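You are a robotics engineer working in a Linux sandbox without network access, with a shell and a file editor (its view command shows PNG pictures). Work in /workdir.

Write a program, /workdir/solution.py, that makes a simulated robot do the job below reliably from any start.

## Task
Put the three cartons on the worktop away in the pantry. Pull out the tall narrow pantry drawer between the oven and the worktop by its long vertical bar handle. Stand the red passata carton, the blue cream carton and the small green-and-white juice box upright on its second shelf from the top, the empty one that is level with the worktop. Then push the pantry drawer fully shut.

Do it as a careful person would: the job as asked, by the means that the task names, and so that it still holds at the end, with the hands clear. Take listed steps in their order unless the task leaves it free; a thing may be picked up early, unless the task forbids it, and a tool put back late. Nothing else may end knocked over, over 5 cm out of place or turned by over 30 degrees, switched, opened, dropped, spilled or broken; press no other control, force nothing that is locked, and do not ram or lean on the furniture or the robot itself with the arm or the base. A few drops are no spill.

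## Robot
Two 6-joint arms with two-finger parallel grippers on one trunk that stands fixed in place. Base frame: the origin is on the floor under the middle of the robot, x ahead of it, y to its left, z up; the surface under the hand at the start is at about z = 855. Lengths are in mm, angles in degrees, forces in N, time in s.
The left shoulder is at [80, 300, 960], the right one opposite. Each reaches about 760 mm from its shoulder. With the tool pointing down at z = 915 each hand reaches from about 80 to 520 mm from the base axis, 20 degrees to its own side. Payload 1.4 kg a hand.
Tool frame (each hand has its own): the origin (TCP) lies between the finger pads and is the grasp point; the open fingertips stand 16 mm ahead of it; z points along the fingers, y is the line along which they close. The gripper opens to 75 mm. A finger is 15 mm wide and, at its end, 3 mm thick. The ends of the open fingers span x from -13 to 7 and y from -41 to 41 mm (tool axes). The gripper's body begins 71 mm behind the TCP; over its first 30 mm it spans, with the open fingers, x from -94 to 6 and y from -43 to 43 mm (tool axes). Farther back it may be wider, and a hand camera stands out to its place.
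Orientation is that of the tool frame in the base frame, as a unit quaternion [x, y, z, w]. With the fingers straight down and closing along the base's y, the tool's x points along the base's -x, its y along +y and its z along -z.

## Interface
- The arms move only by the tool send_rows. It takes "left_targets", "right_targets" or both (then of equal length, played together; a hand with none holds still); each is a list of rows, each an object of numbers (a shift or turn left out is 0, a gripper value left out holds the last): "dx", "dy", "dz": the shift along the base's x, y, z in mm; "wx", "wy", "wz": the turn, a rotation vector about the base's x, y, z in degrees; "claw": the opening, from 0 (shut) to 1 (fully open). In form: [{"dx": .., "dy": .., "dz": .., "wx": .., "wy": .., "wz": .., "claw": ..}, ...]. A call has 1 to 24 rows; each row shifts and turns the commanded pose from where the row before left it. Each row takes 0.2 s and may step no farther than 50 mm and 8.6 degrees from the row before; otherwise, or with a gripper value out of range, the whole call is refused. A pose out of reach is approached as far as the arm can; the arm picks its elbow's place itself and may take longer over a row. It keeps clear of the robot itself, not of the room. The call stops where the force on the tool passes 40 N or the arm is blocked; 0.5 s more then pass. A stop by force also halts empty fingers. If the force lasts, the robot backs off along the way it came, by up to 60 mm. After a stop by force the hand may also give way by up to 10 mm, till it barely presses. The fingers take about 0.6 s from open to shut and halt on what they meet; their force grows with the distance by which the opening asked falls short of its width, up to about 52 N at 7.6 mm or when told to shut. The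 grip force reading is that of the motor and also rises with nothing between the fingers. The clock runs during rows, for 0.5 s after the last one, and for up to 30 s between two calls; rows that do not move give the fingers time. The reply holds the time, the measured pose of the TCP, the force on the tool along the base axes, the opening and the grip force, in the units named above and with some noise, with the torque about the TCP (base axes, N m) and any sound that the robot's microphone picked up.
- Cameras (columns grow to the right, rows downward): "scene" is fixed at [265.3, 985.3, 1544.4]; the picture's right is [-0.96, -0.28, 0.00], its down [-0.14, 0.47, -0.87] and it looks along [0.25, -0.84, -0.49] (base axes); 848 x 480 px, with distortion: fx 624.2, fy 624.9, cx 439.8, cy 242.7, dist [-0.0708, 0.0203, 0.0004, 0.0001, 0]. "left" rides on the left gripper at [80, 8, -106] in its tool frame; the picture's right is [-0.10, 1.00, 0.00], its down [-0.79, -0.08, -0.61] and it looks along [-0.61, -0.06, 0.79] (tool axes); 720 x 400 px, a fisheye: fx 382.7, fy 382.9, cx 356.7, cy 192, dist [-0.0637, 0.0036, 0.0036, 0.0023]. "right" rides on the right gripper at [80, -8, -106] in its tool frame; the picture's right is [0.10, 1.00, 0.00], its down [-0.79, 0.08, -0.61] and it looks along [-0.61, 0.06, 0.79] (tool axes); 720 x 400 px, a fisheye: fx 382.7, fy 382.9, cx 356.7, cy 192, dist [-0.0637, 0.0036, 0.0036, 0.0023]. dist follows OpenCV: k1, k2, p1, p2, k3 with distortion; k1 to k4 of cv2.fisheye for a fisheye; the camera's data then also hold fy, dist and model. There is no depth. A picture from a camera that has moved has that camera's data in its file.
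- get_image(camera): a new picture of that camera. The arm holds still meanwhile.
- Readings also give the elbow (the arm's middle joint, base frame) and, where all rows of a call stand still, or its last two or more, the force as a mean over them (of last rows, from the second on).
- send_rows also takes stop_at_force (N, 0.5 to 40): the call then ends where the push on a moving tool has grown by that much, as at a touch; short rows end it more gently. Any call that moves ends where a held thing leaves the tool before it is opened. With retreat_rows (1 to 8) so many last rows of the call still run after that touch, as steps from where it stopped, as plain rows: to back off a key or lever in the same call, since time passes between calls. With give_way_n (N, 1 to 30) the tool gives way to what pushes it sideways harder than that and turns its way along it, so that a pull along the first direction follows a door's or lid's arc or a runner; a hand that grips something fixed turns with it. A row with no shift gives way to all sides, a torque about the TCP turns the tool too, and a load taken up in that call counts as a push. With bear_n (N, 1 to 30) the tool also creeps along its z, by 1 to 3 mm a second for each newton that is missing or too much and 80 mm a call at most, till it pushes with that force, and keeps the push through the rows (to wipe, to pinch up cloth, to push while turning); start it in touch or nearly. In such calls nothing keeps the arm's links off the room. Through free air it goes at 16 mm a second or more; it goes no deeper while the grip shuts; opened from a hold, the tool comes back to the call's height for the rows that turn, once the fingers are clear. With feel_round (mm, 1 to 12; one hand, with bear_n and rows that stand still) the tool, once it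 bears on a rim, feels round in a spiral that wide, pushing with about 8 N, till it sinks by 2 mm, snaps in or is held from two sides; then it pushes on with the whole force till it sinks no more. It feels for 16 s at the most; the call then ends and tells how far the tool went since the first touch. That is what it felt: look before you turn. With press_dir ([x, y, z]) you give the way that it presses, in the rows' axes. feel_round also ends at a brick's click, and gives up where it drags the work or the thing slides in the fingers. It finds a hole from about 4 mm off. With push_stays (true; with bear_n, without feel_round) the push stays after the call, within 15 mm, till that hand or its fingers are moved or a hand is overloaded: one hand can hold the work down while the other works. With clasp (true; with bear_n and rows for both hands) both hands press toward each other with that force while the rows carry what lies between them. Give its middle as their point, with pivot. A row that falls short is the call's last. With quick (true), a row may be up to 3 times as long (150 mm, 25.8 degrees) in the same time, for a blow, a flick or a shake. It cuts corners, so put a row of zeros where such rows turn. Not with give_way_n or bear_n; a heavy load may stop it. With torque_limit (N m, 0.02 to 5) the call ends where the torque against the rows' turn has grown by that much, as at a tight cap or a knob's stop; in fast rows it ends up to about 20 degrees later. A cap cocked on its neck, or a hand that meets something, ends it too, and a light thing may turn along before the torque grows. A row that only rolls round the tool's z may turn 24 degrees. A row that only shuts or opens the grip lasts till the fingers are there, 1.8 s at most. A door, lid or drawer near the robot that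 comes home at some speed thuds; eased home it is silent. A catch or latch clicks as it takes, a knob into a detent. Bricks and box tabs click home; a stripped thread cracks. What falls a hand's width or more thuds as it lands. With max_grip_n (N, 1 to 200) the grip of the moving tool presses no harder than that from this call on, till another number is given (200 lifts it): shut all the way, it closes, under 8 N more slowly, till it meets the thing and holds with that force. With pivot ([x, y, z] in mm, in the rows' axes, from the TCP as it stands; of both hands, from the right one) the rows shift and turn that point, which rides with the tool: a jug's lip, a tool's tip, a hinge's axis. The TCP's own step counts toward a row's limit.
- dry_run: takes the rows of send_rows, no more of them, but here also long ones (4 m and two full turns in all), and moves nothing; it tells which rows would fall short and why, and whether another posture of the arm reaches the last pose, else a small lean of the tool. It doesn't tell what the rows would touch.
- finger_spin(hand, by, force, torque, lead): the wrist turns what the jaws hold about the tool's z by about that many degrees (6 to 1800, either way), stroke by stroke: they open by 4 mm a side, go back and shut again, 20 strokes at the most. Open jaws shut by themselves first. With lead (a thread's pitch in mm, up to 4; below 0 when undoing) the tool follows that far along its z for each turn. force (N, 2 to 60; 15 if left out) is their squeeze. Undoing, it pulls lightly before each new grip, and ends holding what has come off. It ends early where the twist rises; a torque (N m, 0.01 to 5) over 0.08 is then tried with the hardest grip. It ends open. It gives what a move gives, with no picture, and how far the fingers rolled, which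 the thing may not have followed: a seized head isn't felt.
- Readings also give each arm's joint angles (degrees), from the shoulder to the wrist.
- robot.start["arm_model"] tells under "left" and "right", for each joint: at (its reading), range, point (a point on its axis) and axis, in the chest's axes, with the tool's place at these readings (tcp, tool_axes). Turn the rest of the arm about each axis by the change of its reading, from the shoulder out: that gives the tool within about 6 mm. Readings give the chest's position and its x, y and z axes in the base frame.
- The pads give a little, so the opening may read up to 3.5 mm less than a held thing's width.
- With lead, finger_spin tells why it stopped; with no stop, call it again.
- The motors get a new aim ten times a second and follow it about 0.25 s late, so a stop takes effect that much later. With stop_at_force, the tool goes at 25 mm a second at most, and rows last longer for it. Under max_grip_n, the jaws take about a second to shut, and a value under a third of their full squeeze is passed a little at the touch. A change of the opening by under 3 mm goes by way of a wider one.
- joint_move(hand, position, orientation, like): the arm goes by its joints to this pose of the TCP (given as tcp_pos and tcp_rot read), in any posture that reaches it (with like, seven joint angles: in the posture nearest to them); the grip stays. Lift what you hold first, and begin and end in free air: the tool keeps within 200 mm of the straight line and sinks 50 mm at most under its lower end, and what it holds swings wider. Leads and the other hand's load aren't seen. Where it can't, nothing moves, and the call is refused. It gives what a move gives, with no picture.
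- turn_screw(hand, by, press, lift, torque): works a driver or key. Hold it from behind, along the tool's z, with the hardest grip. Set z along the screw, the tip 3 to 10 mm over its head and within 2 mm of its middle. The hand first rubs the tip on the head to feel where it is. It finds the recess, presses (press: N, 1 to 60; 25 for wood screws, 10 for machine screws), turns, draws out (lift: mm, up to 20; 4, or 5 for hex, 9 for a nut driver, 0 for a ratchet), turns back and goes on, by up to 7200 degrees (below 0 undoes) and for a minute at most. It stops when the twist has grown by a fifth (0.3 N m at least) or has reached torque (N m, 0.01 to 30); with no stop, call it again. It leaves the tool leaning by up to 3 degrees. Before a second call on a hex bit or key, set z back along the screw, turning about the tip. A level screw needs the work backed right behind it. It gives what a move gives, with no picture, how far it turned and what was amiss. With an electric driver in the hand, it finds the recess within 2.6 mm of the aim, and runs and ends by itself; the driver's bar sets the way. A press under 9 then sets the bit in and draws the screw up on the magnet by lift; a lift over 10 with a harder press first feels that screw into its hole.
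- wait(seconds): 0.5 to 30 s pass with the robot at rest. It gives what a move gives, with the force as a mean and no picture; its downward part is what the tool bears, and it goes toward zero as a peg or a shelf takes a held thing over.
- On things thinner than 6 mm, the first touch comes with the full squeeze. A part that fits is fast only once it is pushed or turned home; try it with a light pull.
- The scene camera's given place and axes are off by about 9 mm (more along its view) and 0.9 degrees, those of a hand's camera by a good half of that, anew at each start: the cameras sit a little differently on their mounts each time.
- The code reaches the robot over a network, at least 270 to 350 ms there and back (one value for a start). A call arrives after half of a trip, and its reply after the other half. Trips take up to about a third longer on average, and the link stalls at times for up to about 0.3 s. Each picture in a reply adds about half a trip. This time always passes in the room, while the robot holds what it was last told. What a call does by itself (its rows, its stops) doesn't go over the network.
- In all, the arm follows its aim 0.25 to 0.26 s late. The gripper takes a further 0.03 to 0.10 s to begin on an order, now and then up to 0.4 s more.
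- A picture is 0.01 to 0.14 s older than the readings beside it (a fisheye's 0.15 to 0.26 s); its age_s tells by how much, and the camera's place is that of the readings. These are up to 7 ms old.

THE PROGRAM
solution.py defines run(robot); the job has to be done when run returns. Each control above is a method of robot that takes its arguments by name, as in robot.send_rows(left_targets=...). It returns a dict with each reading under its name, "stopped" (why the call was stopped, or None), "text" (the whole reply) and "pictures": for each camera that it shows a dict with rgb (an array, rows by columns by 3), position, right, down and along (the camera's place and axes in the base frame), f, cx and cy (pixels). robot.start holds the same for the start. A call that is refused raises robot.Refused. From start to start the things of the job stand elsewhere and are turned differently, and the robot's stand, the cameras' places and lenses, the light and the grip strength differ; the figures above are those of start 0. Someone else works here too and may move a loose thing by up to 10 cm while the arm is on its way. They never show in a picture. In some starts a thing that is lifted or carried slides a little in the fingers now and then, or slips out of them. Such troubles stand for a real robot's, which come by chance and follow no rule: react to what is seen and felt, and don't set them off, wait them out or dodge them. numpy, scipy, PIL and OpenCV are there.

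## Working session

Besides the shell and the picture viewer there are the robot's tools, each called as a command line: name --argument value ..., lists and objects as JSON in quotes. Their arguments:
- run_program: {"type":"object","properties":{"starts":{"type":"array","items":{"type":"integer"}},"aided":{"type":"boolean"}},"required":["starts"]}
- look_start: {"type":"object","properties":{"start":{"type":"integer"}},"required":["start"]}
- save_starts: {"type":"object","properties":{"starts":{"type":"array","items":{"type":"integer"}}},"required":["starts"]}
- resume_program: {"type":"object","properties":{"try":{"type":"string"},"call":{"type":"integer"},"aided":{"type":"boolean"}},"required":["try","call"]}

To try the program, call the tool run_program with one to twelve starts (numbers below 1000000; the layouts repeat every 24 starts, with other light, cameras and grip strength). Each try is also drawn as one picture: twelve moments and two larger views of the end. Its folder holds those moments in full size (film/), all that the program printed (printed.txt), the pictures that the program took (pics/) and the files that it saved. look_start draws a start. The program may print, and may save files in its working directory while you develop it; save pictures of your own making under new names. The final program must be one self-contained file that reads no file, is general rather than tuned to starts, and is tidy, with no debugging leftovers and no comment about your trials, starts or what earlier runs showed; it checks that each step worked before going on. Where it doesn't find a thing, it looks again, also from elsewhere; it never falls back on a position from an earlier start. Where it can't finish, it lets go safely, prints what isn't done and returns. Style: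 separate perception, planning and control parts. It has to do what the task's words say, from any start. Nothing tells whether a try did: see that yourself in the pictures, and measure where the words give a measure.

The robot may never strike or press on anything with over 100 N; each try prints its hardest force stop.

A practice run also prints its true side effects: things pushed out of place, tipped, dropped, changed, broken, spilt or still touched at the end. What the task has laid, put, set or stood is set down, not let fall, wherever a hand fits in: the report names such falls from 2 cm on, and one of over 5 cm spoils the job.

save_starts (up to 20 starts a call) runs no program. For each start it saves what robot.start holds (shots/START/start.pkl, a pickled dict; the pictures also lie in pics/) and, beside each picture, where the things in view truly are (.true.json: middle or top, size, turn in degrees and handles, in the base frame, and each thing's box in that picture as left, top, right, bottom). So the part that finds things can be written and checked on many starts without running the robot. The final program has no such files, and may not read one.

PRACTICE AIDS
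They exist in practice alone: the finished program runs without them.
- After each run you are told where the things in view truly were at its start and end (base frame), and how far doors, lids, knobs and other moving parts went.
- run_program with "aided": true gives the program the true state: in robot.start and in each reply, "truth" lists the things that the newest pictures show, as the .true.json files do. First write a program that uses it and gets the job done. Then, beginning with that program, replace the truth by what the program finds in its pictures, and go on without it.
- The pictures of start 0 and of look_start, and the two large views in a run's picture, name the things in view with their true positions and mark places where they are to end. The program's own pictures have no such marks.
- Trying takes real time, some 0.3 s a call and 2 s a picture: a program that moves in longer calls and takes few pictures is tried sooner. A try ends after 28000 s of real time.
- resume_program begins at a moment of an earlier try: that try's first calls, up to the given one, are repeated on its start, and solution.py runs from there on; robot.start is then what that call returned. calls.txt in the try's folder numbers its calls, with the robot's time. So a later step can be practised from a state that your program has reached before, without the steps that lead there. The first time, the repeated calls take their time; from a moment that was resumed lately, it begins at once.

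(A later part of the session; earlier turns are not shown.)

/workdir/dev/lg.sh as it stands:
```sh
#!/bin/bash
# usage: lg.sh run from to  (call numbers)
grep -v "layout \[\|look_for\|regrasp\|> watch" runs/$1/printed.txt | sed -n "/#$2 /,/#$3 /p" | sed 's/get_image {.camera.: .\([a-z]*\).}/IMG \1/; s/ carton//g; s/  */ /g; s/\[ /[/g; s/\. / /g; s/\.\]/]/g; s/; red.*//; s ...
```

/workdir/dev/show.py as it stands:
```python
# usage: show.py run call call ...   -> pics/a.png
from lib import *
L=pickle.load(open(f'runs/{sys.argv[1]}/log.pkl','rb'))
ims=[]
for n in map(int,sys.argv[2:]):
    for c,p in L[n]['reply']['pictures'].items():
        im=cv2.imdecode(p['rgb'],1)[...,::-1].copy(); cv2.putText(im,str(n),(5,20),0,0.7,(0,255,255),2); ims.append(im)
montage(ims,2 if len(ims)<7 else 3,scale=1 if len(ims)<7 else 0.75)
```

run_program --starts '[0,1,4,12,23,10]' --aided true

```text
start 0: the program ran to its end; ended at 433 s after 140 calls; force stops 0; side effects: none; picture: runs/008_start0/film.png
truly, at the start (base frame, mm): narrow pantry drawer middle [919.0, 60.0, 745.0], slid to 0.0 (shut 0.0, open 440.0); juice box middle [541.0, -293.0, 914.0], turned -178.0 degrees; passata carton middle [725.0, -37.0, 921.0], turned 86.0 degrees; double cream carton middle [665.0, -321.0, 921.0], turned -158.0 degrees; lid middle [541.0, -293.0, 971.0], turned -178.0 degrees; top drawer middle [549.0, -453.0, 723.0], slid to 0.0 (shut 0.0, open 430.0); lid middle [665.0, -321.0, 986.0], turned -158.0 degrees; lid middle [725.0, -37.0, 986.0], turned 86.0 degrees; red cup middle [764.0, -552.0, 925.0], turned -45.0 degrees
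truly, at the end (base frame, mm): narrow pantry drawer middle [627.0, 352.0, 745.0], slid to 413.0 (shut 0.0, open 440.0); juice box middle [718.0, 179.0, 909.0], turned -154.0 degrees; passata carton middle [725.0, -37.0, 921.0], turned 86.0 degrees; double cream carton middle [660.0, 246.0, 916.0], turned -64.0 degrees; lid middle [660.0, 246.0, 981.0], turned -64.0 degrees; lid middle [718.0, 179.0, 966.0], turned -154.0 degrees; lid middle [725.0, -37.0, 986.0], turned 86.0 degrees
truly, parts that move: narrow pantry drawer slides from 0 (shut) to 440 (open) mm: 0 at the start, 0 to 413 on the way, 413 at the end; top drawer slides from 0 (shut) to 430 (open) mm: 0 at the start, 0 to 0 on the way, 0 at the end
ce: [ 14.1  58.  850.   71.    0. ]; cream: [102.5  51.6 874.  -19.    1. ]}
          layout [ 407.   701.1 -135.3] [ 0.5 -0.9  0.8 -3.1  1.4  2.7] op 410.7
      < hold False [cream carton t90 p8 h84 b0]
      #132 t412 l n7 at [ 104.9   51.5  934.  -109.8    8. ] err [-0.4 -2.2  2. ] rot 0.2 F [0.2 0.9 1.5] w 54.4 52.1 
      #133 t414 l n6 at [ 104.9   51.5  934.  -109.8    8. ] err [-0.5 -1.4 -0.1] rot 0.1 F [1.1 0.8 1.7] w 54.4 51.6 
      #134 t416 l n6 at [ 104.9   51.5  934.  -109.8    8. ] err [-1.1 -0.9  0.4] rot 0.1 F [ 0.5 -0.2  1. ] w 54.4 51.5 
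      #135 t417 l n2 at [ 104.9   51.5  934.  -109.8    8. ] err [-0.1 -1.6 -0.5] rot 0.1 F [-0.1 -0.7  2.1] w 74.4 0.0 
      #136 t420 l n8 at [ 128.4  116.7  943.7 -109.8    8. ] err [ -0.9   0.7 -11.3] rot 1.8 F [-7.1 -3.5 -2.8] w 74.4 0.2 
        #137 get_image {'camera': 'left'} TRUTH {op: 413.0; juice: [ 14.1  58.  850.   71.    0. ]; passata: [-143.5  205.8  855.   -49.     0. ]; cream: [102.5  51.6 850.  -19.    0. ]}
        layout [ 407.   701.1 -135.3] [ 0.9 -0.8  0.6 -3.2  1.6  2.5] op 410.6
  > look_for passata carton
  > choose
  ! choose Trouble('no carton can be brought to the shelf')
! put_cartons_away Trouble('no carton can be brought to the shelf')
Traceback (most recent call last):
  File "solution.py", line 1937, in run
    try: _run(spy)
         ~~~~^^^^^
  File "solution.py", line 1856, in run
    job.put_cartons_away()
    ~~~~~~~~~~~~~~~~~~~~^^
  File "solution.py", line 1919, in wrapped
    try: r = _f(self, *a, **k)
             ~~^^^^^^^^^^^^^^^
  File "solution.py", line 1845, in put_cartons_away
    pick, onward = self.choose()
                   ~~~~~~~~~~~^^
  File "solution.py", line 1919, in wrapped
    try: r = _f(self, *a, **k)
             ~~^^^^^^^^^^^^^^^
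  File "solution.py", line 1739, in choose
    raise Trouble("no carton can be brought to the shelf")
<run_path>.Trouble: no carton can be brought to the shelf

#138 get_image {'camera': 'scene'} TRUTH {op: 413.0; juice: [ 14.1  58.  850.   71.    0. ]; passata: [-143.5  205.8  855.   -49.     0. ]; cream: [102.5  51.6 850.  -19.    0. ]}
#139 get_image {'camera': 'left'} TRUTH {op: 413.0; juice: [ 14.1  58.  850.   71.    0. ]; passata: [-143.5  205.8  855.   -49.     0. ]; cream: [102.5  51.6 850.  -19.    0. ]}
#140 get_image {'camera': 'right'} TRUTH {op: 413.0; juice: [ 14.1  58.  850.   71.    0. ]; passata: [-143.5  205.8  855.   -49.     0. ]; cream: [102.5  51.6 850.  -19.    0. ]}
CPU 164.756710806

start 1: the program ran to its end; ended at 565 s after 182 calls; force stops 0; side effects: none; picture: runs/008_start1/film.png
truly, at the start (base frame, mm): narrow pantry drawer middle [492.0, -558.0, 745.0], slid to 0.0 (shut 0.0, open 440.0); juice box middle [0.0, -658.0, 914.0], turned -143.0 degrees; passata carton middle [56.0, -554.0, 921.0], turned -106.0 degrees; double cream carton middle [168.0, -657.0, 921.0], turned -18.0 degrees; lid middle [56.0, -554.0, 986.0], turned -106.0 degrees; lid middle [168.0, -657.0, 986.0], turned -18.0 degrees; lid middle [0.0, -658.0, 971.0], turned -143.0 degrees; top drawer middle [-132.0, -658.0, 723.0], slid to 0.0 (shut 0.0, open 430.0); red cup middle [-50.0, -894.0, 925.0], turned -90.0 degrees
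truly, at the end (base frame, mm): narrow pantry drawer middle [492.0, -558.0, 745.0], slid to -0.0 (shut 0.0, open 440.0); passata carton middle [431.0, -666.0, 916.0], turned -20.0 degrees; double cream carton middle [424.0, -506.0, 916.0], turned 86.0 degrees; lid middle [431.0, -666.0, 981.0], turned -20.0 degrees; red cup middle [-50.0, -894.0, 925.0], turned -90.0 degrees
truly, parts that move: narrow pantry drawer slides from 0 (shut) to 440 (open) mm: 0 at the start, 0 to 400.2 on the way, -0 at the end; top drawer slides from 0 (shut) to 430 (open) mm: 0 at the start, 0 to 0 on the way, 0 at the end; oven temperature dial turns from 0 (shut) to 260 (open) degrees: 0 at the start, 0 to 0 on the way, 0 at the end

> shut_pantry
  > take_bar push
    #166 t527 r n15 at [ 408.1  198.3 1022.  -103.9   17.9] err [-1.1 -0.9  4.7] rot 0.3 F [-9.7  0.3 -3.6] w 66.3 0.0 
    #167 t531 r n15 at [ 414.8   58.  1080.  -105.    -0. ] err [ 0.4 -1.3 -2.9] rot 0.6 F [ 6.  -3.5 -0.3] w 66.3 0.0 
    #168 t532 r n2 at [ 414.8   58.  1080.  -105.    -0. ] err [ 1.  -1.5 -1.1] rot 0.2 F [ 3.2 -1.5 -0.2] w 46.6 0.1 
      #169 get_image {'camera': 'right'} TRUTH {op: 400.1; juice: [153.  67. 850.  81.   0.]; passata: [ 80.  61. 850.  70.   0.]; cream: [240.  68. 850.  -4.   0.]}
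      layout [346.4 497.5 -91. ] [ 1.5 -0.1  0.2 -3.1  3.   2.1] op 399.1
    #170 t535 r n3 at [ 414.6   58.  1080.  -105.    -0. ] err [ 0.1 -0.7 -2.3] rot 0.4 F [ 7.7 -2.8  0.7] w 46.6 0.0 
    #171 t537 r n8 at [ 397.8   -4.8 1080.  -105.    -0. ] err [-1.4  1.6  5.2] rot 0.6 F [-4.9  4.  -1.2] w 46.6 0.0 
    #172 t538 r n2 at [ 397.8   -4.8 1080.  -105.    -0. ] err [ 0.2 -0.6 -1.2] rot 0.4 F [-4.9  4.  -0.3] w 46.6 0.0 
    #173 t540 r n2 at [ 397.8   -4.8 1080.  -105.    -0. ] err [-2.5 -0.1 -0.9] rot 1.0 F [-2.1  3.2 -0.8] w 14.9 59.1 
  < take_bar cpu 2.3 Move(27.1 right None)
  #174 t543 r n13 at [ 228.5   -4.8 1080.  -105.    -0. ] err [29.4  0.8 -1.9] rot 6.2 F [6.3 2.2 0.4] w 14.9 58.7 
  #175 t547 r n13 at [  48.6   -4.8 1080.  -105.     0. ] err [19.9  3.3 -1. ] rot 4.7 F [ 4.5 12.3  2.9] w 15.0 58.9 
  #176 t550 r n14 at [  -7.3   -4.8 1080.  -105.    -0. ] err [ 2.   3.9 -0.6] rot 1.4 F [-0.  11.8  2.3] w 14.9 59.1  heard=click
  > leave_bar right
    #177 t552 r n2 at [  -7.3   -4.8 1080.  -105.    -0. ] err [ 1.5  1.3 -6.1] rot 1.4 F [-0.   3.5 -0.1] w 46.1 0.1 
    #178 t554 r n9 at [   9.5   58.  1080.  -105.    -0. ] err [ 2.4 -2.6 -0.3] rot 0.4 F [-1.9 -3.   0.6] w 46.1 0.1 
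      #179 get_image {'camera': 'right'} TRUTH {op: -0.0; juice: [-248.   67.  850.   81.    0.]; passata: [-321.   61.  850.   70.    0.]; cream: [-161.   68.  850.   -4.    0.]}
      layout [346.6 497.5 -91. ] [ 1.6 -0.5  0.4 -2.9  2.9  2.7] op 0.0
      #180 get_image {'camera': 'scene'} TRUTH {op: -0.0; passata: [-321.   61.  850.   70.    0.]; cream: [-161.   68.  850.   -4.    0.]}
      layout [346.6 497.5 -91. ] [  2.5  -2.3 -10.5   0.4  -1.5  -0.5] op 0.1
  #181 t560 r n17 at [  44.7  170.4 1126.8 -139.2   21.1] err [-1.8  1.  -1. ] rot 0.3 F [ 1.5 -1.5  1.4] w 46.1 0.0 
  #182 t565 r n17 at [-238.   344.7 1120.  -161.    40. ] err [ 1.5  0.  -4. ] rot 0.9 F [ 3.2  0.5 -4.9] w 46.1 0.2 
CPU 184.680949379

start 4: the program ran to its end; ended at 628 s after 217 calls; force stops 0; side effects: none; picture: runs/008_start4/film.png
truly, at the start (base frame, mm): narrow pantry drawer middle [919.0, 60.0, 745.0], slid to 0.0 (shut 0.0, open 440.0); juice box middle [466.0, -411.0, 914.0], turned 138.0 degrees; passata carton middle [682.0, -234.0, 921.0], turned 55.0 degrees; double cream carton middle [601.0, -339.0, 921.0], turned 167.0 degrees; lid middle [466.0, -411.0, 971.0], turned 138.0 degrees; lid middle [601.0, -339.0, 986.0], turned 167.0 degrees; top drawer middle [549.0, -453.0, 723.0], slid to 0.0 (shut 0.0, open 430.0); lid middle [682.0, -234.0, 986.0], turned 55.0 degrees; red cup middle [617.0, -642.0, 925.0], turned -45.0 degrees
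truly, at the end (base frame, mm): narrow pantry drawer middle [919.0, 60.0, 745.0], slid to -0.0 (shut 0.0, open 440.0)
truly, parts that move: narrow pantry drawer slides from 0 (shut) to 440 (open) mm: 0 at the start, 0 to 416.7 on the way, -0 at the end; top drawer slides from 0 (shut) to 430 (open) mm: 0 at the start, 0 to 0 on the way, 0 at the end
.    0. ]; passata: [257.4  65.1 850.  -90.    0. ]; cream: [115.3  58.7 850.  -10.    0. ]}
        layout [ 389.7  687.4 -135.5] [ 0.4 -0.1  0.4  2.5 -0.2  1.2] op 415.9
> shut_pantry
  > take_bar push
    #202 t587 l n18 at [520.  167.  989.5 -64.6  21.5] err [1.8 1.1 2. ] rot 0.6 F [-5.2 -0.8  2.9] w 66.6 0.1 
    #203 t592 l n18 at [ 467.9   30.  1010.  -150.    -0. ] err [-0.6 -0.5 -0.3] rot 1.2 F [-1.5  3.1  1.8] w 66.6 0.0 
    #204 t593 l n2 at [ 467.9   30.  1010.  -150.    -0. ] err [-0.4 -1.7  1.8] rot 0.8 F [-0.5  1.9  0.6] w 46.4 0.1 
      #205 get_image {'camera': 'left'} TRUTH {op: 416.7; juice: [ 26.9  60.8 850.   80.    0. ]; passata: [257.4  65.1 850.  -90.    0. ]; cream: [115.3  58.7 850.  -10.    0. ]}
      layout [ 389.6  687.5 -135.5] [ 0.4 -0.3  0.5  2.6 -0.1  0.9] op 416.1
    #206 t596 l n3 at [ 468.   30. 1010. -150.   -0.] err [-0.3 -1.6  0.8] rot 0.5 F [-0.3  2.2  1.3] w 46.4 0.0 
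    #207 t598 l n8 at [ 411.7   -2.5 1010.  -150.     0. ] err [-0.6 -0.3  1.1] rot 0.3 F [1.5 3.7 0.5] w 46.4 0.1 
    #208 t600 l n2 at [ 411.7   -2.5 1010.  -150.     0. ] err [-1.6  1.   0.1] rot 0.9 F [0.7 3.7 2. ] w 14.1 59.3 
  < take_bar cpu 2.2 Move(10.5 left None)
  #209 t604 l n17 at [ 252.    -0.4 1010.  -175.    -0. ] err [ 2.5  2.1 -0.6] rot 0.2 F [5.3 7.9 0.3] w 14.0 59.0 
  #210 t608 l n17 at [  44.   -0. 1010. -180.    0.] err [4.8 2.4 0.2] rot 1.8 F [13.8 11.8 -0.2] w 13.5 59.2 
  #211 t612 l n14 at [  11.5   -0.  1010.  -180.     0. ] err [5.1 2.3 0.8] rot 1.7 F [ 8.9  7.6 -1.3] w 13.5 58.8 
  #212 t615 l n14 at [ -11.    0. 1010. -180.    0.] err [-1.2  1.   1.4] rot 0.6 F [12.8 12.7 -0.9] w 13.4 59.8  heard=click
  > leave_bar left
    #213 t618 l n2 at [ -11.    0. 1010. -180.    0.] err [-0.4  0.   2. ] rot 0.5 F [0.8 1.3 0. ] w 45.7 0.0 
    #214 t621 l n13 at [  54.    0. 1010. -180.   -0.] err [-0.7 -1.3 -9.2] rot 0.7 F [-7.8 -9.2 -0.5] w 45.7 0.1 
      #215 get_image {'camera': 'left'} TRUTH {op: -0.0; juice: [-389.6   61.5  850.    80.     0. ]; passata: [-159.8   65.1  850.   -90.     0. ]; cream: [-301.2   59.4  850.   -10.     0. ]}
      layout [ 389.4  687.4 -135.5] [ 0.4  0.   0.5  2.6 -0.1  1. ] op 2.2
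      #216 get_image {'camera': 'scene'} TRUTH {op: -0.0; passata: [-159.8   65.1  850.   -90.     0. ]}
      layout [ 389.4  687.4 -135.5] [-2.4 -4.7  9.3 -0.  -1.4 -0.7] op 1.7
  #217 t628 l n22 at [ 681.   158.2 1120.   -65.5   40. ] err [-1.3  2.9 -2. ] rot 0.5 F [-1.5  1.3 -4.6] w 45.7 0.0 
CPU 179.466168272

start 12: the program ran to its end; ended at 495 s after 153 calls; force stops 0; side effects: none; picture: runs/008_start12/film.png
truly, at the start (base frame, mm): narrow pantry drawer middle [637.0, -223.0, 745.0], slid to 0.0 (shut 0.0, open 440.0); juice box middle [472.0, -622.0, 914.0], turned 151.0 degrees; passata carton middle [407.0, -515.0, 921.0], turned 117.0 degrees; double cream carton middle [597.0, -516.0, 921.0], turned 41.0 degrees; lid middle [407.0, -515.0, 986.0], turned 117.0 degrees; lid middle [472.0, -622.0, 971.0], turned 151.0 degrees; lid middle [597.0, -516.0, 986.0], turned 41.0 degrees; top drawer middle [266.0, -736.0, 723.0], slid to 0.0 (shut 0.0, open 430.0)
truly, at the end (base frame, mm): narrow pantry drawer middle [637.0, -223.0, 745.0], slid to -0.0 (shut 0.0, open 440.0); top drawer middle [266.0, -736.0, 723.0], slid to 0.0 (shut 0.0, open 430.0)
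truly, parts that move: narrow pantry drawer slides from 0 (shut) to 440 (open) mm: 0 at the start, 0 to 325.5 on the way, -0 at the end; top drawer slides from 0 (shut) to 430 (open) mm: 0 at the start, 0 to 0 on the way, 0 at the end; oven temperature dial turns from 0 (shut) to 260 (open) degrees: 0 at the start, 0 to 0 on the way, 0 at the end
73.9  70.7 850.   82.    0. ]; cream: [100.4  89.1 850.  -90.    0. ]}
        layout [ 391.8  293.3 -134. ] [-1.7  0.7 -0.   1.9 -1.9  3.9] op 325.7
> shut_pantry
  > take_bar push
    #139 t457 r n15 at [   6.7  304.3 1074.1 -145.3   33.8] err [ 0.3 -0.9  0.3] rot 0.4 F [-1.  -0.6 -5.1] w 65.8 0.0 
    #140 t461 r n15 at [-139.6  580.8 1120.  -204.    40. ] err [ 2.6 -0.2 -0.5] rot 0.3 F [ 2.1 -0.5 -4.9] w 65.8 0.0 
    #141 t466 l n16 at [ 384.2   -5.1 1092.5 -185.    12. ] err [ 0.2 -0.1  1.5] rot 0.5 F [ 3.7 -3.1  2.8] w 46.1 0.1 
    #142 t467 l n2 at [ 384.2   -5.1 1092.5 -185.    12. ] err [0.2 0.1 1.5] rot 0.5 F [ 1.8 -1.7  1.6] w 46.1 0.0 
      #143 get_image {'camera': 'left'} TRUTH {op: 325.5; juice: [ 27.6  78.5 850.  -90.    0. ]; passata: [173.9  70.7 850.   82.    0. ]; cream: [100.4  89.1 850.  -90.    0. ]}
      layout [ 392.   293.3 -134. ] [-0.5 -0.  -0.3 -0.3  0.2  2.3] op 325.4
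    #144 t470 l n3 at [ 383.9   -5.1 1092.5 -185.    12. ] err [0.1 0.6 1.3] rot 0.2 F [ 1.6 -1.2  1.9] w 46.1 0.0 
    #145 t474 l n15 at [ 320.5    0.4 1079.  -185.    12. ] err [ 0.4 -0.1  1.9] rot 0.1 F [ 2.4 -2.4  1.2] w 46.1 0.1 
    #146 t475 l n2 at [ 320.5    0.4 1079.  -185.    12. ] err [ 0.1 -0.3  0.7] rot 0.3 F [ 1.  -2.   2.3] w 14.5 53.4 
  < take_bar cpu 1.8 Move(8.0 left None)
  #147 t481 l n23 at [  43.3   -0.  1079.  -180.    12. ] err [ 4.6 -2.1  3.3] rot 0.6 F [ 7.9 -1.4  0.2] w 14.2 52.7 
  #148 t485 l n15 at [ -10.9   -0.  1079.  -180.    12. ] err [ 5.6 -2.6  3.7] rot 0.6 F [ 9.9 -0.1 -0.9] w 14.2 53.2  heard=click
  > leave_bar left
    #149 t486 l n2 at [ -10.9   -0.  1079.  -180.    12. ] err [ 3.7 -1.5  0.2] rot 0.4 F [ 6.4 -1.3 -1.1] w 46.1 0.0 
    #150 t489 l n8 at [  52.7   -0.  1092.5 -180.    12. ] err [ 0.8  0.3 -3.5] rot 0.5 F [ 1.8  1.  -2.5] w 46.1 0.1 
      #151 get_image {'camera': 'left'} TRUTH {op: -0.0; juice: [-298.4   79.2  850.   -90.     0. ]; passata: [-151.3   70.7  850.    82.     0. ]; cream: [-224.9   89.1  850.   -90.     0. ]}
      layout [ 392.1  293.4 -133.9] [-0.8 -0.   0.2 -0.4  0.3  2.1] op 1.6
      #152 get_image {'camera': 'scene'} TRUTH {op: -0.0; juice: [-298.4   79.2  850.   -90.     0. ]; passata: [-151.3   70.7  850.    82.     0. ]; cream: [-224.9   89.1  850.   -90.     0. ]}
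      layout [ 392.1  293.5 -133.9] [-20.6   3.2 -12.2  -0.3   1.3   0.9] op 0.7
  #153 t495 l n18 at [ 545.9 -257.2 1120.   -93.9   40. ] err [-0.1 -0.7  1.3] rot 0.6 F [-1.7  1.3 -3.7] w 46.1 0.0 
CPU 156.322804375

start 23: the program ran to its end; ended at 472 s after 157 calls; force stops 0; side effects: cream tipped; picture: runs/008_start23/film.png
truly, at the start (base frame, mm): narrow pantry drawer middle [919.0, -11.0, 745.0], slid to 0.0 (shut 0.0, open 440.0); juice box middle [664.0, -193.0, 914.0], turned -50.0 degrees; passata carton middle [698.0, -107.0, 921.0], turned -126.0 degrees; double cream carton middle [837.0, -281.0, 921.0], turned -116.0 degrees; lid middle [664.0, -193.0, 971.0], turned -50.0 degrees; top drawer middle [549.0, -523.0, 723.0], slid to 0.0 (shut 0.0, open 430.0); lid middle [698.0, -107.0, 986.0], turned -126.0 degrees
truly, at the end (base frame, mm): narrow pantry drawer middle [622.0, 287.0, 745.0], slid to 421.0 (shut 0.0, open 440.0); juice box middle [603.0, 202.0, 909.0], turned -46.0 degrees; narrow pantry third shelf top [691.0, 218.0, 850.0], turned -45.0 degrees; passata carton middle [548.0, 255.0, 916.0], turned -134.0 degrees; top drawer middle [549.0, -523.0, 723.0], slid to -0.0 (shut 0.0, open 430.0)
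truly, parts that move: narrow pantry drawer slides from 0 (shut) to 440 (open) mm: 0 at the start, 0 to 421 on the way, 421 at the end; top drawer slides from 0 (shut) to 430 (open) mm: 0 at the start, 0 to 0 on the way, -0 at the end
 73.5 850.   -1.    0. ]; passata: [237.6  75.  850.  -89.    0. ]}
      layout [ 446.8  644.9 -133.9] [-2.   0.3 -0.3  2.  -1.5  3.3] op 421.4
    < note_things cpu 0.2 {cup: [-495.8  458.9  855.     2.8] m0.95 s1.00 o0.00}
      #151 get_image {'camera': 'scene'} TRUTH {op: 421.0; juice: [161.2  73.5 850.   -1.    0. ]; passata: [237.6  75.  850.  -89.    0. ]}
      layout [ 446.8  645.  -133.9] [ 1.  -1.6  3.4  0.7  1.   0.9] op 421.5
    < note_things cpu 0.2 {cup: [-494.4  461.6  855.     1.2] m0.93 s1.00 o0.00}
    > watch right [..]
      #152 t468 r n7 at [  -9.1  827.6  953.7 -135.    27.4] err [0.  1.1 0.9] rot 0.4 F [1.4 3.5 1.2] w 75.0 0.1 
      #153 get_image {'camera': 'right'} TRUTH {op: 421.0; juice: [161.2  73.5 850.   -1.    0. ]; passata: [237.6  75.  850.  -89.    0. ]}
      layout [ 446.7  645.  -133.9] [-1.8  0.2 -0.3  1.8 -1.7  2.9] op 421.5
    < note_things cpu 0.2 {cup: [-497.2  459.   855.     0.1] m0.96 s1.00 o0.00}
      #154 get_image {'camera': 'scene'} TRUTH {op: 421.0; juice: [161.2  73.5 850.   -1.    0. ]; passata: [237.6  75.  850.  -89.    0. ]}
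      layout [ 446.7  645.  -133.9] [ 0.9 -1.5  3.4  0.7  1.   0.9] op 421.5
    < note_things cpu 0.2 {cup: [-493.3  461.7  855.     0.9] m0.93 s1.00 o0.00}
  ! look_for Trouble('the cream carton is nowhere to be seen')
! put_cartons_away Trouble('the cream carton is nowhere to be seen')
Traceback (most recent call last):
  File "solution.py", line 1937, in run
    try: _run(spy)
         ~~~~^^^^^
  File "solution.py", line 1856, in run
    job.put_cartons_away()
    ~~~~~~~~~~~~~~~~~~~~^^
  File "solution.py", line 1919, in wrapped
    try: r = _f(self, *a, **k)
             ~~^^^^^^^^^^^^^^^
  File "solution.py", line 1844, in put_cartons_away
    self.look_for(kind)
    ~~~~~~~~~~~~~^^^^^^
  File "solution.py", line 1919, in wrapped
    try: r = _f(self, *a, **k)
             ~~^^^^^^^^^^^^^^^
  File "solution.py", line 1671, in look_for
    raise Trouble(f"the {kind.name} is nowhere to be seen")
<run_path>.Trouble: the cream carton is nowhere to be seen

#155 get_image {'camera': 'scene'} TRUTH {op: 421.0; juice: [161.2  73.5 850.   -1.    0. ]; passata: [237.6  75.  850.  -89.    0. ]}
#156 get_image {'camera': 'left'} TRUTH {op: 421.0; juice: [161.2  73.5 850.   -1.    0. ]; passata: [237.6  75.  850.  -89.    0. ]}
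#157 get_image {'camera': 'right'} TRUTH {op: 421.0; juice: [161.2  73.5 850.   -1.    0. ]; passata: [237.6  75.  850.  -89.    0. ]}
CPU 140.798431131

start 10: the program ran to its end; ended at 398 s after 128 calls; force stops 0; side effects: none; picture: runs/008_start10/film.png
truly, at the start (base frame, mm): narrow pantry drawer middle [707.0, -223.0, 745.0], slid to 0.0 (shut 0.0, open 440.0); juice box middle [294.0, -590.0, 914.0], turned 90.0 degrees; passata carton middle [533.0, -389.0, 921.0], turned 69.0 degrees; double cream carton middle [649.0, -513.0, 921.0], turned -162.0 degrees; lid middle [533.0, -389.0, 986.0], turned 69.0 degrees; lid middle [294.0, -590.0, 971.0], turned 90.0 degrees; lid middle [649.0, -513.0, 986.0], turned -162.0 degrees
truly, at the end (base frame, mm): narrow pantry drawer middle [707.0, -223.0, 745.0], slid to -0.0 (shut 0.0, open 440.0)
truly, parts that move: narrow pantry drawer slides from 0 (shut) to 440 (open) mm: 0 at the start, 0 to 397.7 on the way, -0 at the end; oven door turns from 0 (shut) to 88 (open) degrees: -0 at the start, -0 to -0 on the way, -0 at the end; top drawer slides from 0 (shut) to 430 (open) mm: 0 at the start, 0 to 0 on the way, 0 at the end; oven temperature dial turns from 0 (shut) to 260 (open) degrees: 0 at the start, 0 to 0 on the way, 0 at the end
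] err [-0.4  1.2  1.6] rot 0.5 F [ 2.5 -2.2 -1.1] w 66.5 0.1 
    #113 t356 r n14 at [ -89.3  628.8 1120.  -204.1   40. ] err [-0.3 -1.  -0.9] rot 0.2 F [ 0.9 -2.5 -3.4] w 66.5 0.1 
    #114 t362 l n19 at [ 455.8    5.1 1092.5 -175.    12. ] err [-0.5 -0.   0.6] rot 0.1 F [-1.9  1.1  0.6] w 46.2 0.1 
    #115 t363 l n2 at [ 455.8    5.1 1092.5 -175.    12. ] err [-0.6  0.5  0.4] rot 0.1 F [-0.7  1.   0.8] w 46.2 0.0 
      #116 get_image {'camera': 'left'} TRUTH {op: 397.7; juice: [ 25.5  69.3 850.    1.    0. ]; passata: [251.7  66.5 850.  -89.    0. ]; cream: [115.3  79.9 850.  -88.    0. ]}
      layout [ 441.7  340.5 -134.1] [-0.5  0.4 -1.   1.4  0.2 -0.8] op 397.2
    #117 t366 l n3 at [ 455.6    5.1 1092.5 -175.    12. ] err [-0.3 -0.2  1.3] rot 0.3 F [ 1.4 -0.1  1.6] w 46.2 0.2 
    #118 t371 l n20 at [ 392.3   -0.4 1079.  -175.    12. ] err [ 0.8 -0.3 -3.4] rot 1.2 F [ 2.1 -0.6  0.8] w 46.2 0.0 
    #119 t373 l n2 at [ 392.3   -0.4 1079.  -175.    12. ] err [ 0.3  0.1 -5. ] rot 1.3 F [ 3.6 -2.9  1.5] w 14.1 55.7 
  < take_bar cpu 2.7 Move(8.9 left None)
  #120 t376 l n14 at [ 228.9   -0.  1079.  -180.    12. ] err [ 1.9 -0.7 -3.3] rot 1.4 F [ 6.6 -0.5 -0.9] w 14.0 56.2 
  #121 t380 l n14 at [  44.8    0.  1079.  -180.    12. ] err [ 4.1 -1.3 -3.1] rot 1.6 F [8.4 1.8 0.6] w 14.0 56.0 
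  #122 t385 l n19 at [ -10.9   -0.  1079.  -180.    12. ] err [ 4.3 -1.4 -2.4] rot 1.7 F [10.7  0.7  0.4] w 14.0 56.5  heard=click
  > leave_bar left
    #123 t387 l n2 at [ -10.9   -0.  1079.  -180.    12. ] err [ 5.  -1.8 -1.9] rot 1.7 F [1.  0.9 0. ] w 45.7 0.0 
    #124 t389 l n9 at [  52.7   -0.  1092.5 -180.    12. ] err [ -2.3  -5.2 -10.2] rot 1.8 F [-4.9 -1.7  1. ] w 45.7 0.1 
      #125 get_image {'camera': 'left'} TRUTH {op: -0.0; juice: [-371.9   69.3  850.     1.     0. ]; passata: [-145.7   66.5  850.   -89.     0. ]; cream: [-282.1   79.9  850.   -88.     0. ]}
      layout [ 441.8  340.6 -134.1] [-0.7  0.5 -0.6  1.4  0.4 -1.1] op 1.9
      #126 get_image {'camera': 'scene'} TRUTH {op: -0.0; juice: [-371.9   69.3  850.     1.     0. ]; passata: [-145.7   66.5  850.   -89.     0. ]; cream: [-282.1   79.9  850.   -88.     0. ]}
      layout [ 441.8  340.7 -134.1] [  4.8  12.5 -20.1   0.1  -0.4   0.9] op 1.3
  #127 t394 l n13 at [ 438.7  -98.9 1105.7 -115.7   27.8] err [ 1.4  0.9 -2.8] rot 1.1 F [-1.2  1.3 -0.4] w 45.7 0.1 
  #128 t398 l n13 at [ 746.9 -180.9 1120.   -64.1   40. ] err [ 1.2  3.1 -2.3] rot 1.0 F [-0.3  0.6 -5.4] w 45.7 0.0 
CPU 123.646071987
```

```bash
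cd /workdir; grep -n "> take\|< choose\|> deliver\|> stand\|^ *! \|< hold True" runs/008_start23/printed.txt | cut -c1-150; dev/lg.sh 008_start23 108 140 170
```

```text
38:  > take_bar pull
63:  < choose cpu 8.0 (Move(11.2 right [juice box t90 p21 h80 b4]),None)
80:  > take Move(1.3 right [juice box t90 p21 h80 b4])
89:    < hold True [juice box t90 p18 h75 b7]
91:  > deliver right None
100:    > stand right 850.0
115:  < choose cpu 4.7 (Move(13.2 right [passata carton t0 p15 h95 b18]),None)
131:  > take Move(2.2 right [passata carton t0 p15 h95 b18])
141:    < hold True [passata carton t0 p19 h93 b18]
143:  > deliver right None
154:    > stand right 850.0
168:  < choose cpu 17.0 (Move(47.2 right [cream carton t105 p-4 h129 b7]),([..],[..]))
184:  > take Move(14.1 right [cream carton t105 p-4 h129 b7])
193:  < choose cpu 17.4 (Move(47.2 right [cream carton t105 p-4 h129 b7]),([..],[..]))
209:  > take Move(14.0 right [cream carton t105 p-4 h129 b7])
218:  < choose cpu 18.6 (Move(47.2 right [cream carton t105 p-4 h129 b7]),([..],[..]))
234:  > take Move(14.1 right [cream carton t105 p-4 h129 b7])
242:    < hold True [cream carton t-250 p-2 h125 b12]
244:  > deliver right ([..],[..])
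247:    > stand right 855.0
261:  < choose cpu 6.6 (Move(6.7 right [cream carton t90 p8 h84 b0]),None)
316:  ! look_for Trouble('the cream carton is nowhere to be seen')
317:! put_cartons_away Trouble('the cream carton is nowhere to be seen')
 #108 t338 r n2 at [-336.3 256.6 984.2 -141.2 -4 ] err [0.1 -0 -0.5] rot 0.3 F [7.4 7.5 1.2] w 75.2 0.1 
 #109 t344 r n2 at [-336.3 256.6 984.2 -141.2 -4 ] err [-1.3 -0.3 2.7] rot 0.6 F [1 1.1 0.9] w 44.2 54.3 
 #110 t346 r n2 at [-336.3 256.6 984.2 -141.2 -4 ] err [-1.2 -0.3 2.6] rot 0.6 F [1.1 1 1.9] w 74.9 0.2 
 #111 t350 r n16 at [-289.7 294.1 980 -141.2 -4 ] err [-0.6 -4.5 -12.6] rot 1.0 F [-5.2 -5.5 -1.9] w 74.9 0.0 
 < take cpu 0.1 False
 > choose
 < choose cpu 18.6 (Move(47.2 right [cream t105 p-4 h129 b7]),([.],[.]))
 > approach Move(47.2 right [cream t105 p-4 h129 b7])
 #112 t372 r n10 at [0.5 288.9 967.9 -117.7 33.7] err [1.6 -1.9 -8.1] rot 0.9 F [0.8 4.6 -2.8] w 74.9 0.0 
 #113 t373 r n2 at [0.5 288.9 967.9 -117.7 33.7] err [1.6 -1.8 -6.9] rot 0.8 F [-1 -0.6 -2.4] w 74.9 0.0 
 #114 IMG right TRUTH {op: 421.0; juice: [161.2 73.5 850 -1 0 ]; passata: [237.6 75 850 -89 0 ]; cream: [-347.2 249.6 855 -70 0 ]}
 < note_things cpu 0.4 {cream: [-343.9 249.8 855 111.4] m0.58 s1.00 o0.92}
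 #115 t377 r n10 at [-290.1 293.9 980 -141.1 -4 ] err [-2.3 2 3.6] rot 0.2 F [7.1 10 0.9] w 74.9 0.1 
 #116 IMG right TRUTH {op: 421.0; juice: [161.2 73.5 850 -1 0 ]; passata: [237.6 75 850 -89 0 ]; cream: [-347.2 249.6 855 -70 0 ]
 < note_things cpu 3.6 {cream: [-343.4 253.2 855 109 ] m0.58 s0.31 o0.69}
 < approach cpu 4.7 Move(14.1 right [cream t105 p-4 h129 b7])
 > take Move(14.1 right [cream t105 p-4 h129 b7])
 #117 t386 r n16 at [-337.4 256.9 984.2 -141.1 -4 ] err [0.2 1.6 5.8] rot 0.6 F [7 8.8 0.6] w 74.9 0.0 
 #118 t387 r n2 at [-337.4 256.9 984.2 -141.1 -4 ] err [-0.6 0.2 -0.5] rot 0.3 F [7.4 7.3 1.2] w 74.9 0.1 
 #119 t389 r n2 at [-337.4 256.9 984.2 -141.1 -4 ] err [-0.6 -0.7 0.9] rot 0.4 F [6.9 8.8 0.6] w 26.1 54.0 
 #120 t391 r n6 at [-337.4 256.9 984.2 -141.1 -4 ] err [-1.4 -0.7 5.1] rot 0.9 F [-3.9 -4.8 0 ] w 26.1 54.1 
 #121 t393 r n5 at [-337.4 256.9 1019.2 -141.1 -4 ] err [-1.2 -0.6 2.2] rot 1.4 F [2.8 2.5 -1.3] w 26.1 55.0 
 #122 IMG right TRUTH {op: 421.0; juice: [161.2 73.5 850 -1 0 ]; passata: [237.6 75 850 -89 0 ]; cream: [-350 249.6 889 -70 1 ]
 < hold True [cream t-250 p-2 h125 b12]
 < take cpu 1.4 True
 > deliver right ([.],[.])
 #123 t398 r n14 at [-159.9 286.9 1014.7 -145.3 -2.1] err [1.3 -6.7 -5 ] rot 0.4 F [-4.3 -7.1 -1.6] w 26.1 54.0 
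 #124 t400 r n2 at [-159.9 286.9 1014.7 -145.3 -2.1] err [1.9 -1.1 0.7] rot 0.1 F [-1.2 -5.3 -1.6] w 26.1 54.2 
 > stand right 855.0
 #125 IMG right TRUTH {op: 421.0; juice: [161.2 73.5 850 -1 0 ]; passata: [237.6 75 850 -89 0 ]; cream: [-168.3 282.8 884 -74 2 ]
 < hold False [cream t-250 p-2 h125 b12]
 #126 t404 r n10 at [-159.6 287 979.7 -145.2 -2.1] err [1.5 0.8 10.9] rot 0.8 F [0.4 -0.3 1.7] w 26.1 53.7 
 #127 t406 r n6 at [-159.6 287 979.7 -145.2 -2.1] err [1 1.3 4.5] rot 0.3 F [0.6 -0.5 0.4] w 26.1 53.8 
 #128 t408 r n3 at [-159.6 287 984.2 -145.2 -2.1] err [1 0.7 0.8] rot 0.1 F [-0.4 0.4 -1.2] w 26.1 53.9 
 #129 t410 r n6 at [-159.6 287 984.2 -145.2 -2.1] err [0.4 -0.2 1.5] rot 0.4 F [0.1 1 0 ] w 26.1 54.2 
 #130 t412 r n2 at [-159.6 287 984.2 -145.2 -2.1] err [0.5 -0.1 1.7] rot 0.3 F [-0.7 -2.6 -0.8] w 51.1 0.0 
 #131 t414 r n8 at [-110.3 321.3 982 -145.2 -2.1] err [-0 0.1 0.3] rot 0.5 F [-1.7 -4.2 -0.7] w 51.1 0.6 
 #132 IMG right TRUTH {op: 421.0; juice: [161.2 73.5 850 -1 0 ]; passata: [237.6 75 850 -89 0 ]; cream: [-143.5 303.3 850 -69 24 ]
 > choose
 < choose cpu 6.6 (Move(6.7 right [cream t90 p8 h84 b0]),None)
 > approach Move(6.7 right [cream t90 p8 h84 b0])
 #133 t426 r n12 at [12.8 365.3 943.1 -159.8 34.3] err [0.3 3.7 1.6] rot 0.4 F [0.2 5.5 -1.6] w 51.1 0.1 heard=thud, thud, thud
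 #134 t428 r n2 at [12.8 365.3 943.1 -159.8 34.3] err [-0.3 4.1 1.9] rot 0.5 F [-0.8 0.3 -0.6] w 75.0 0.2 
 #135 IMG right TRUTH {op: 421.0; juice: [161.2 73.5 850 -1 0 ]; passata: [237.6 75 850 -89 0 ]; cream: [140 -25.5 -1 42 91 ]}
 < note_things cpu 0.3 {cup: [-497.5 462.2 855 -3.2] m0.97 s0.98 o0.00}
 #136 t433 r n18 at [-167 849.3 1060 -149.3 34.6] err [3.8 1.8 -2.4] rot 0.7 F [3.5 -3.1 -2.8] w 75.0 0.0 
 #137 IMG right TRUTH {op: 421.0; juice: [161.2 73.5 850 -1 0 ]; passata: [237.6 75 850 -89 0 ]; cream: [140 -25.5 -1 42 91 ]}
 < note_things cpu 0.3 {cup: [-494.1 460.2 855 0.1] m0.95 s0.98 o0.00}
 #138 IMG scene TRUTH {op: 421.0; juice: [161.2 73.5 850 -1 0 ]; passata: [237.6 75 850 -89 0 ]}
 < note_things cpu 0.2 {cup: [-494.3 461.6 855 1.7] m0.93 s1.00 o0.00}
 #139 t438 r n8 at [-264.8 904.7 1077.7 -141.2 35.8] err [2.9 2.3 1.1] rot 0.3 F [7.7 -5.4 -5.4] w 75.0 0.0 
 #140 IMG right TRUTH {op: 421.0; juice: [161.2 73.5 850 -1 0 ]; passata: [237.6 75 850 -89 0 ]}
```

View /workdir/runs/008_start23/film.png

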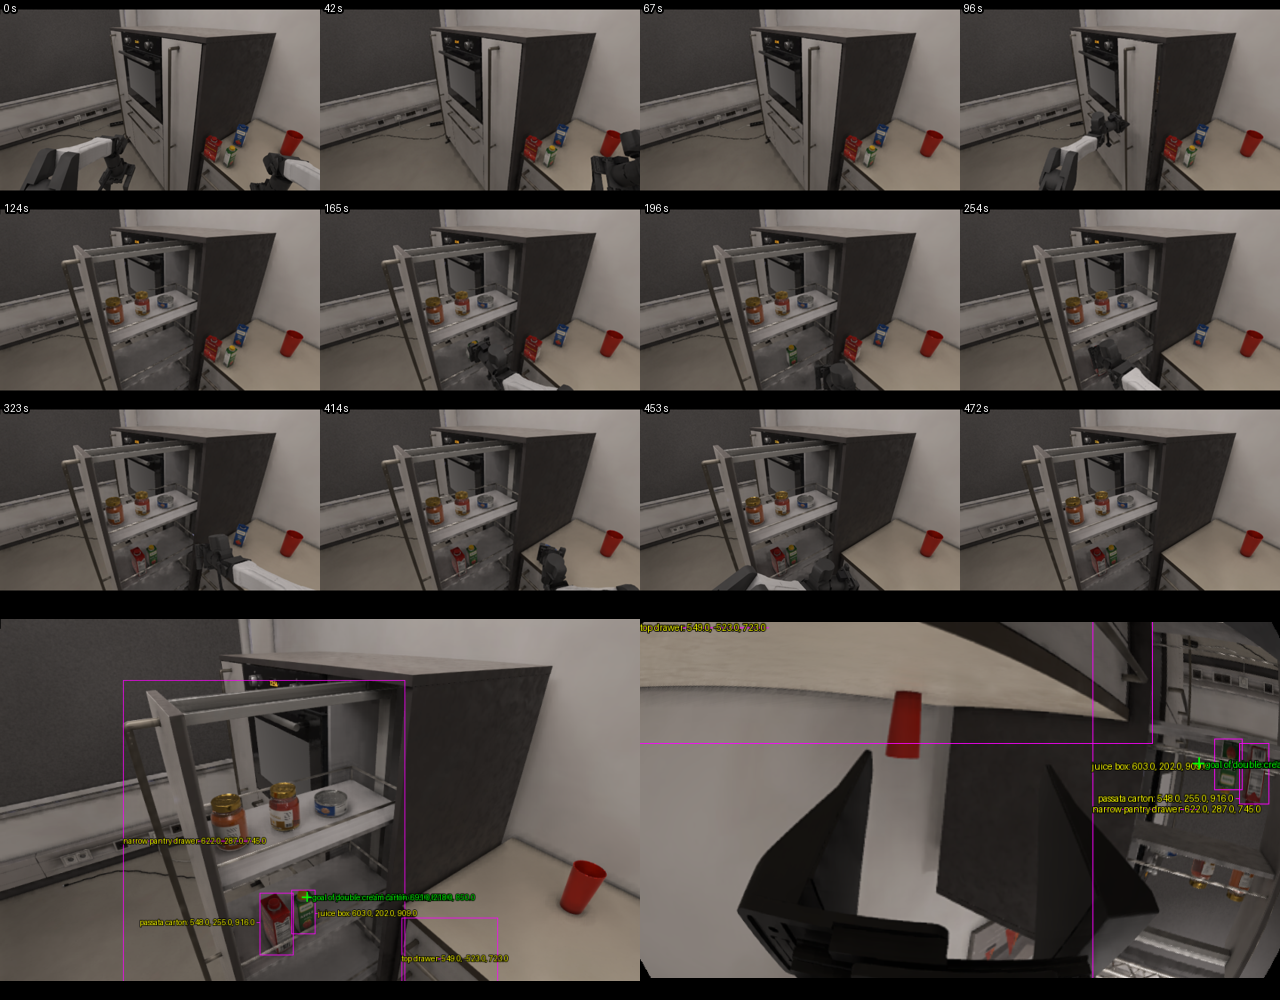

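```bash
cd /workdir && python3 dev/show.py 008_start23 116 122 125 132; dev/lg.sh 008_start23 88 108 170 | grep -v "^ *<\|^ *>"
```

```text
 #88 t253 r n6 at [241 83.8 947.7 -89.8 18.9] err [-1.1 1.8 1.5] rot 0.9 F [-0.2 8.8 -2.2] w 46.2 53.0 
 #89 t255 r n2 at [241 83.8 947.7 -89.8 18.9] err [-0.6 0.8 3.6] rot 0.5 F [0.7 -0.8 -0.2] w 66.3 0.1 
 #90 t259 r n16 at [240.8 150.1 970.4 -89.8 18.9] err [2.5 -1.5 -6.1] rot 0.8 F [-0 -7.5 -0.5] w 66.3 0.0 
 #91 IMG right TRUTH {op: 421.0; juice: [161.2 73.5 850 -1 0 ]; passata: [237.6 75 850 -89 0 ]; cream: [-345.8 249.6 855 -71 0 ]}
 #92 t280 r n10 at [0.3 289.2 967.9 -117.8 33.7] err [-1.8 0.7 -3.7] rot 0.5 F [-0.8 -0.9 -1.8] w 66.3 0.2 
 #93 t282 r n2 at [0.3 289.2 967.9 -117.8 33.7] err [-1.9 0.6 -3.5] rot 0.6 F [-0.5 -1.8 -1.7] w 74.9 0.0 
 #94 IMG right TRUTH {op: 421.0; juice: [161.2 73.5 850 -1 0 ]; passata: [237.6 75 850 -89 0 ]; cream: [-345.8 249.6 855 -71 0 ]}
 #95 t286 r n10 at [-291.9 294.5 980 -139.1 -4 ] err [-2.1 1.3 6.4] rot 0.3 F [5.9 8 1.4] w 74.9 0.0 
 #96 IMG right TRUTH {op: 421.0; juice: [161.2 73.5 850 -1 0 ]; passata: [237.6 75 850 -89 0 ]; cream: [-345.8 249.6 855 -71 0 ]
 #97 t294 r n17 at [-336.6 256.3 984.2 -140.5 -4 ] err [1 0.2 8.5] rot 0.7 F [11.2 12.4 0.1] w 74.9 0.0 
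 #98 t296 r n2 at [-336.6 256.3 984.2 -140.5 -4 ] err [-0.2 -0 -2.2] rot 0.3 F [6.9 8.2 1.6] w 74.9 0.2 
 #99 t297 r n2 at [-336.6 256.3 984.2 -140.5 -4 ] err [-0.8 -0.2 -1.5] rot 0.1 F [4.2 4.1 0.8] w 61.0 54.1 
 #100 t299 r n2 at [-336.6 256.3 984.2 -140.5 -4 ] err [-0.7 -0.3 -2.4] rot 0.3 F [4.2 4.1 0.8] w 75.2 0.0 
 #101 t303 r n16 at [-290.4 294.4 980 -140.5 -4 ] err [-0.2 -3.7 -11.8] rot 0.9 F [-5.2 -5.8 -1.5] w 75.2 0.0 
 #102 t323 r n10 at [0.5 289.2 967.9 -117.8 33.7] err [2 -1.6 -5.7] rot 0.6 F [0.5 0.6 -3.1] w 75.2 0.0 
 #103 t324 r n2 at [0.5 289.2 967.9 -117.8 33.7] err [2 -1.7 -5.6] rot 0.5 F [-0.1 0.8 -1.7] w 75.2 0.1 
 #104 IMG right TRUTH {op: 421.0; juice: [161.2 73.5 850 -1 0 ]; passata: [237.6 75 850 -89 0 ]; cream: [-345.8 249.6 855 -71 0 ]}
 #105 t329 r n10 at [-290.4 293.9 980 -140.6 -4 ] err [-2.1 0.5 3.9] rot 0.7 F [5.6 6.8 1.6] w 75.2 0.1 
 #106 IMG right TRUTH {op: 421.0; juice: [161.2 73.5 850 -1 0 ]; passata: [237.6 75 850 -89 0 ]; cream: [-345.8 249.6 855 -71 0 ]
 #107 t337 r n17 at [-336.3 256.6 984.2 -141.2 -4 ] err [-0.1 1.5 5.4] rot 0.4 F [7.2 8.5 0.5] w 75.2 0.1 
 #108 t338 r n2 at [-336.3 256.6 984.2 -141.2 -4 ] err [0.1 -0 -0.5] rot 0.3 F [7.4 7.5 1.2] w 75.2 0.1 
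```

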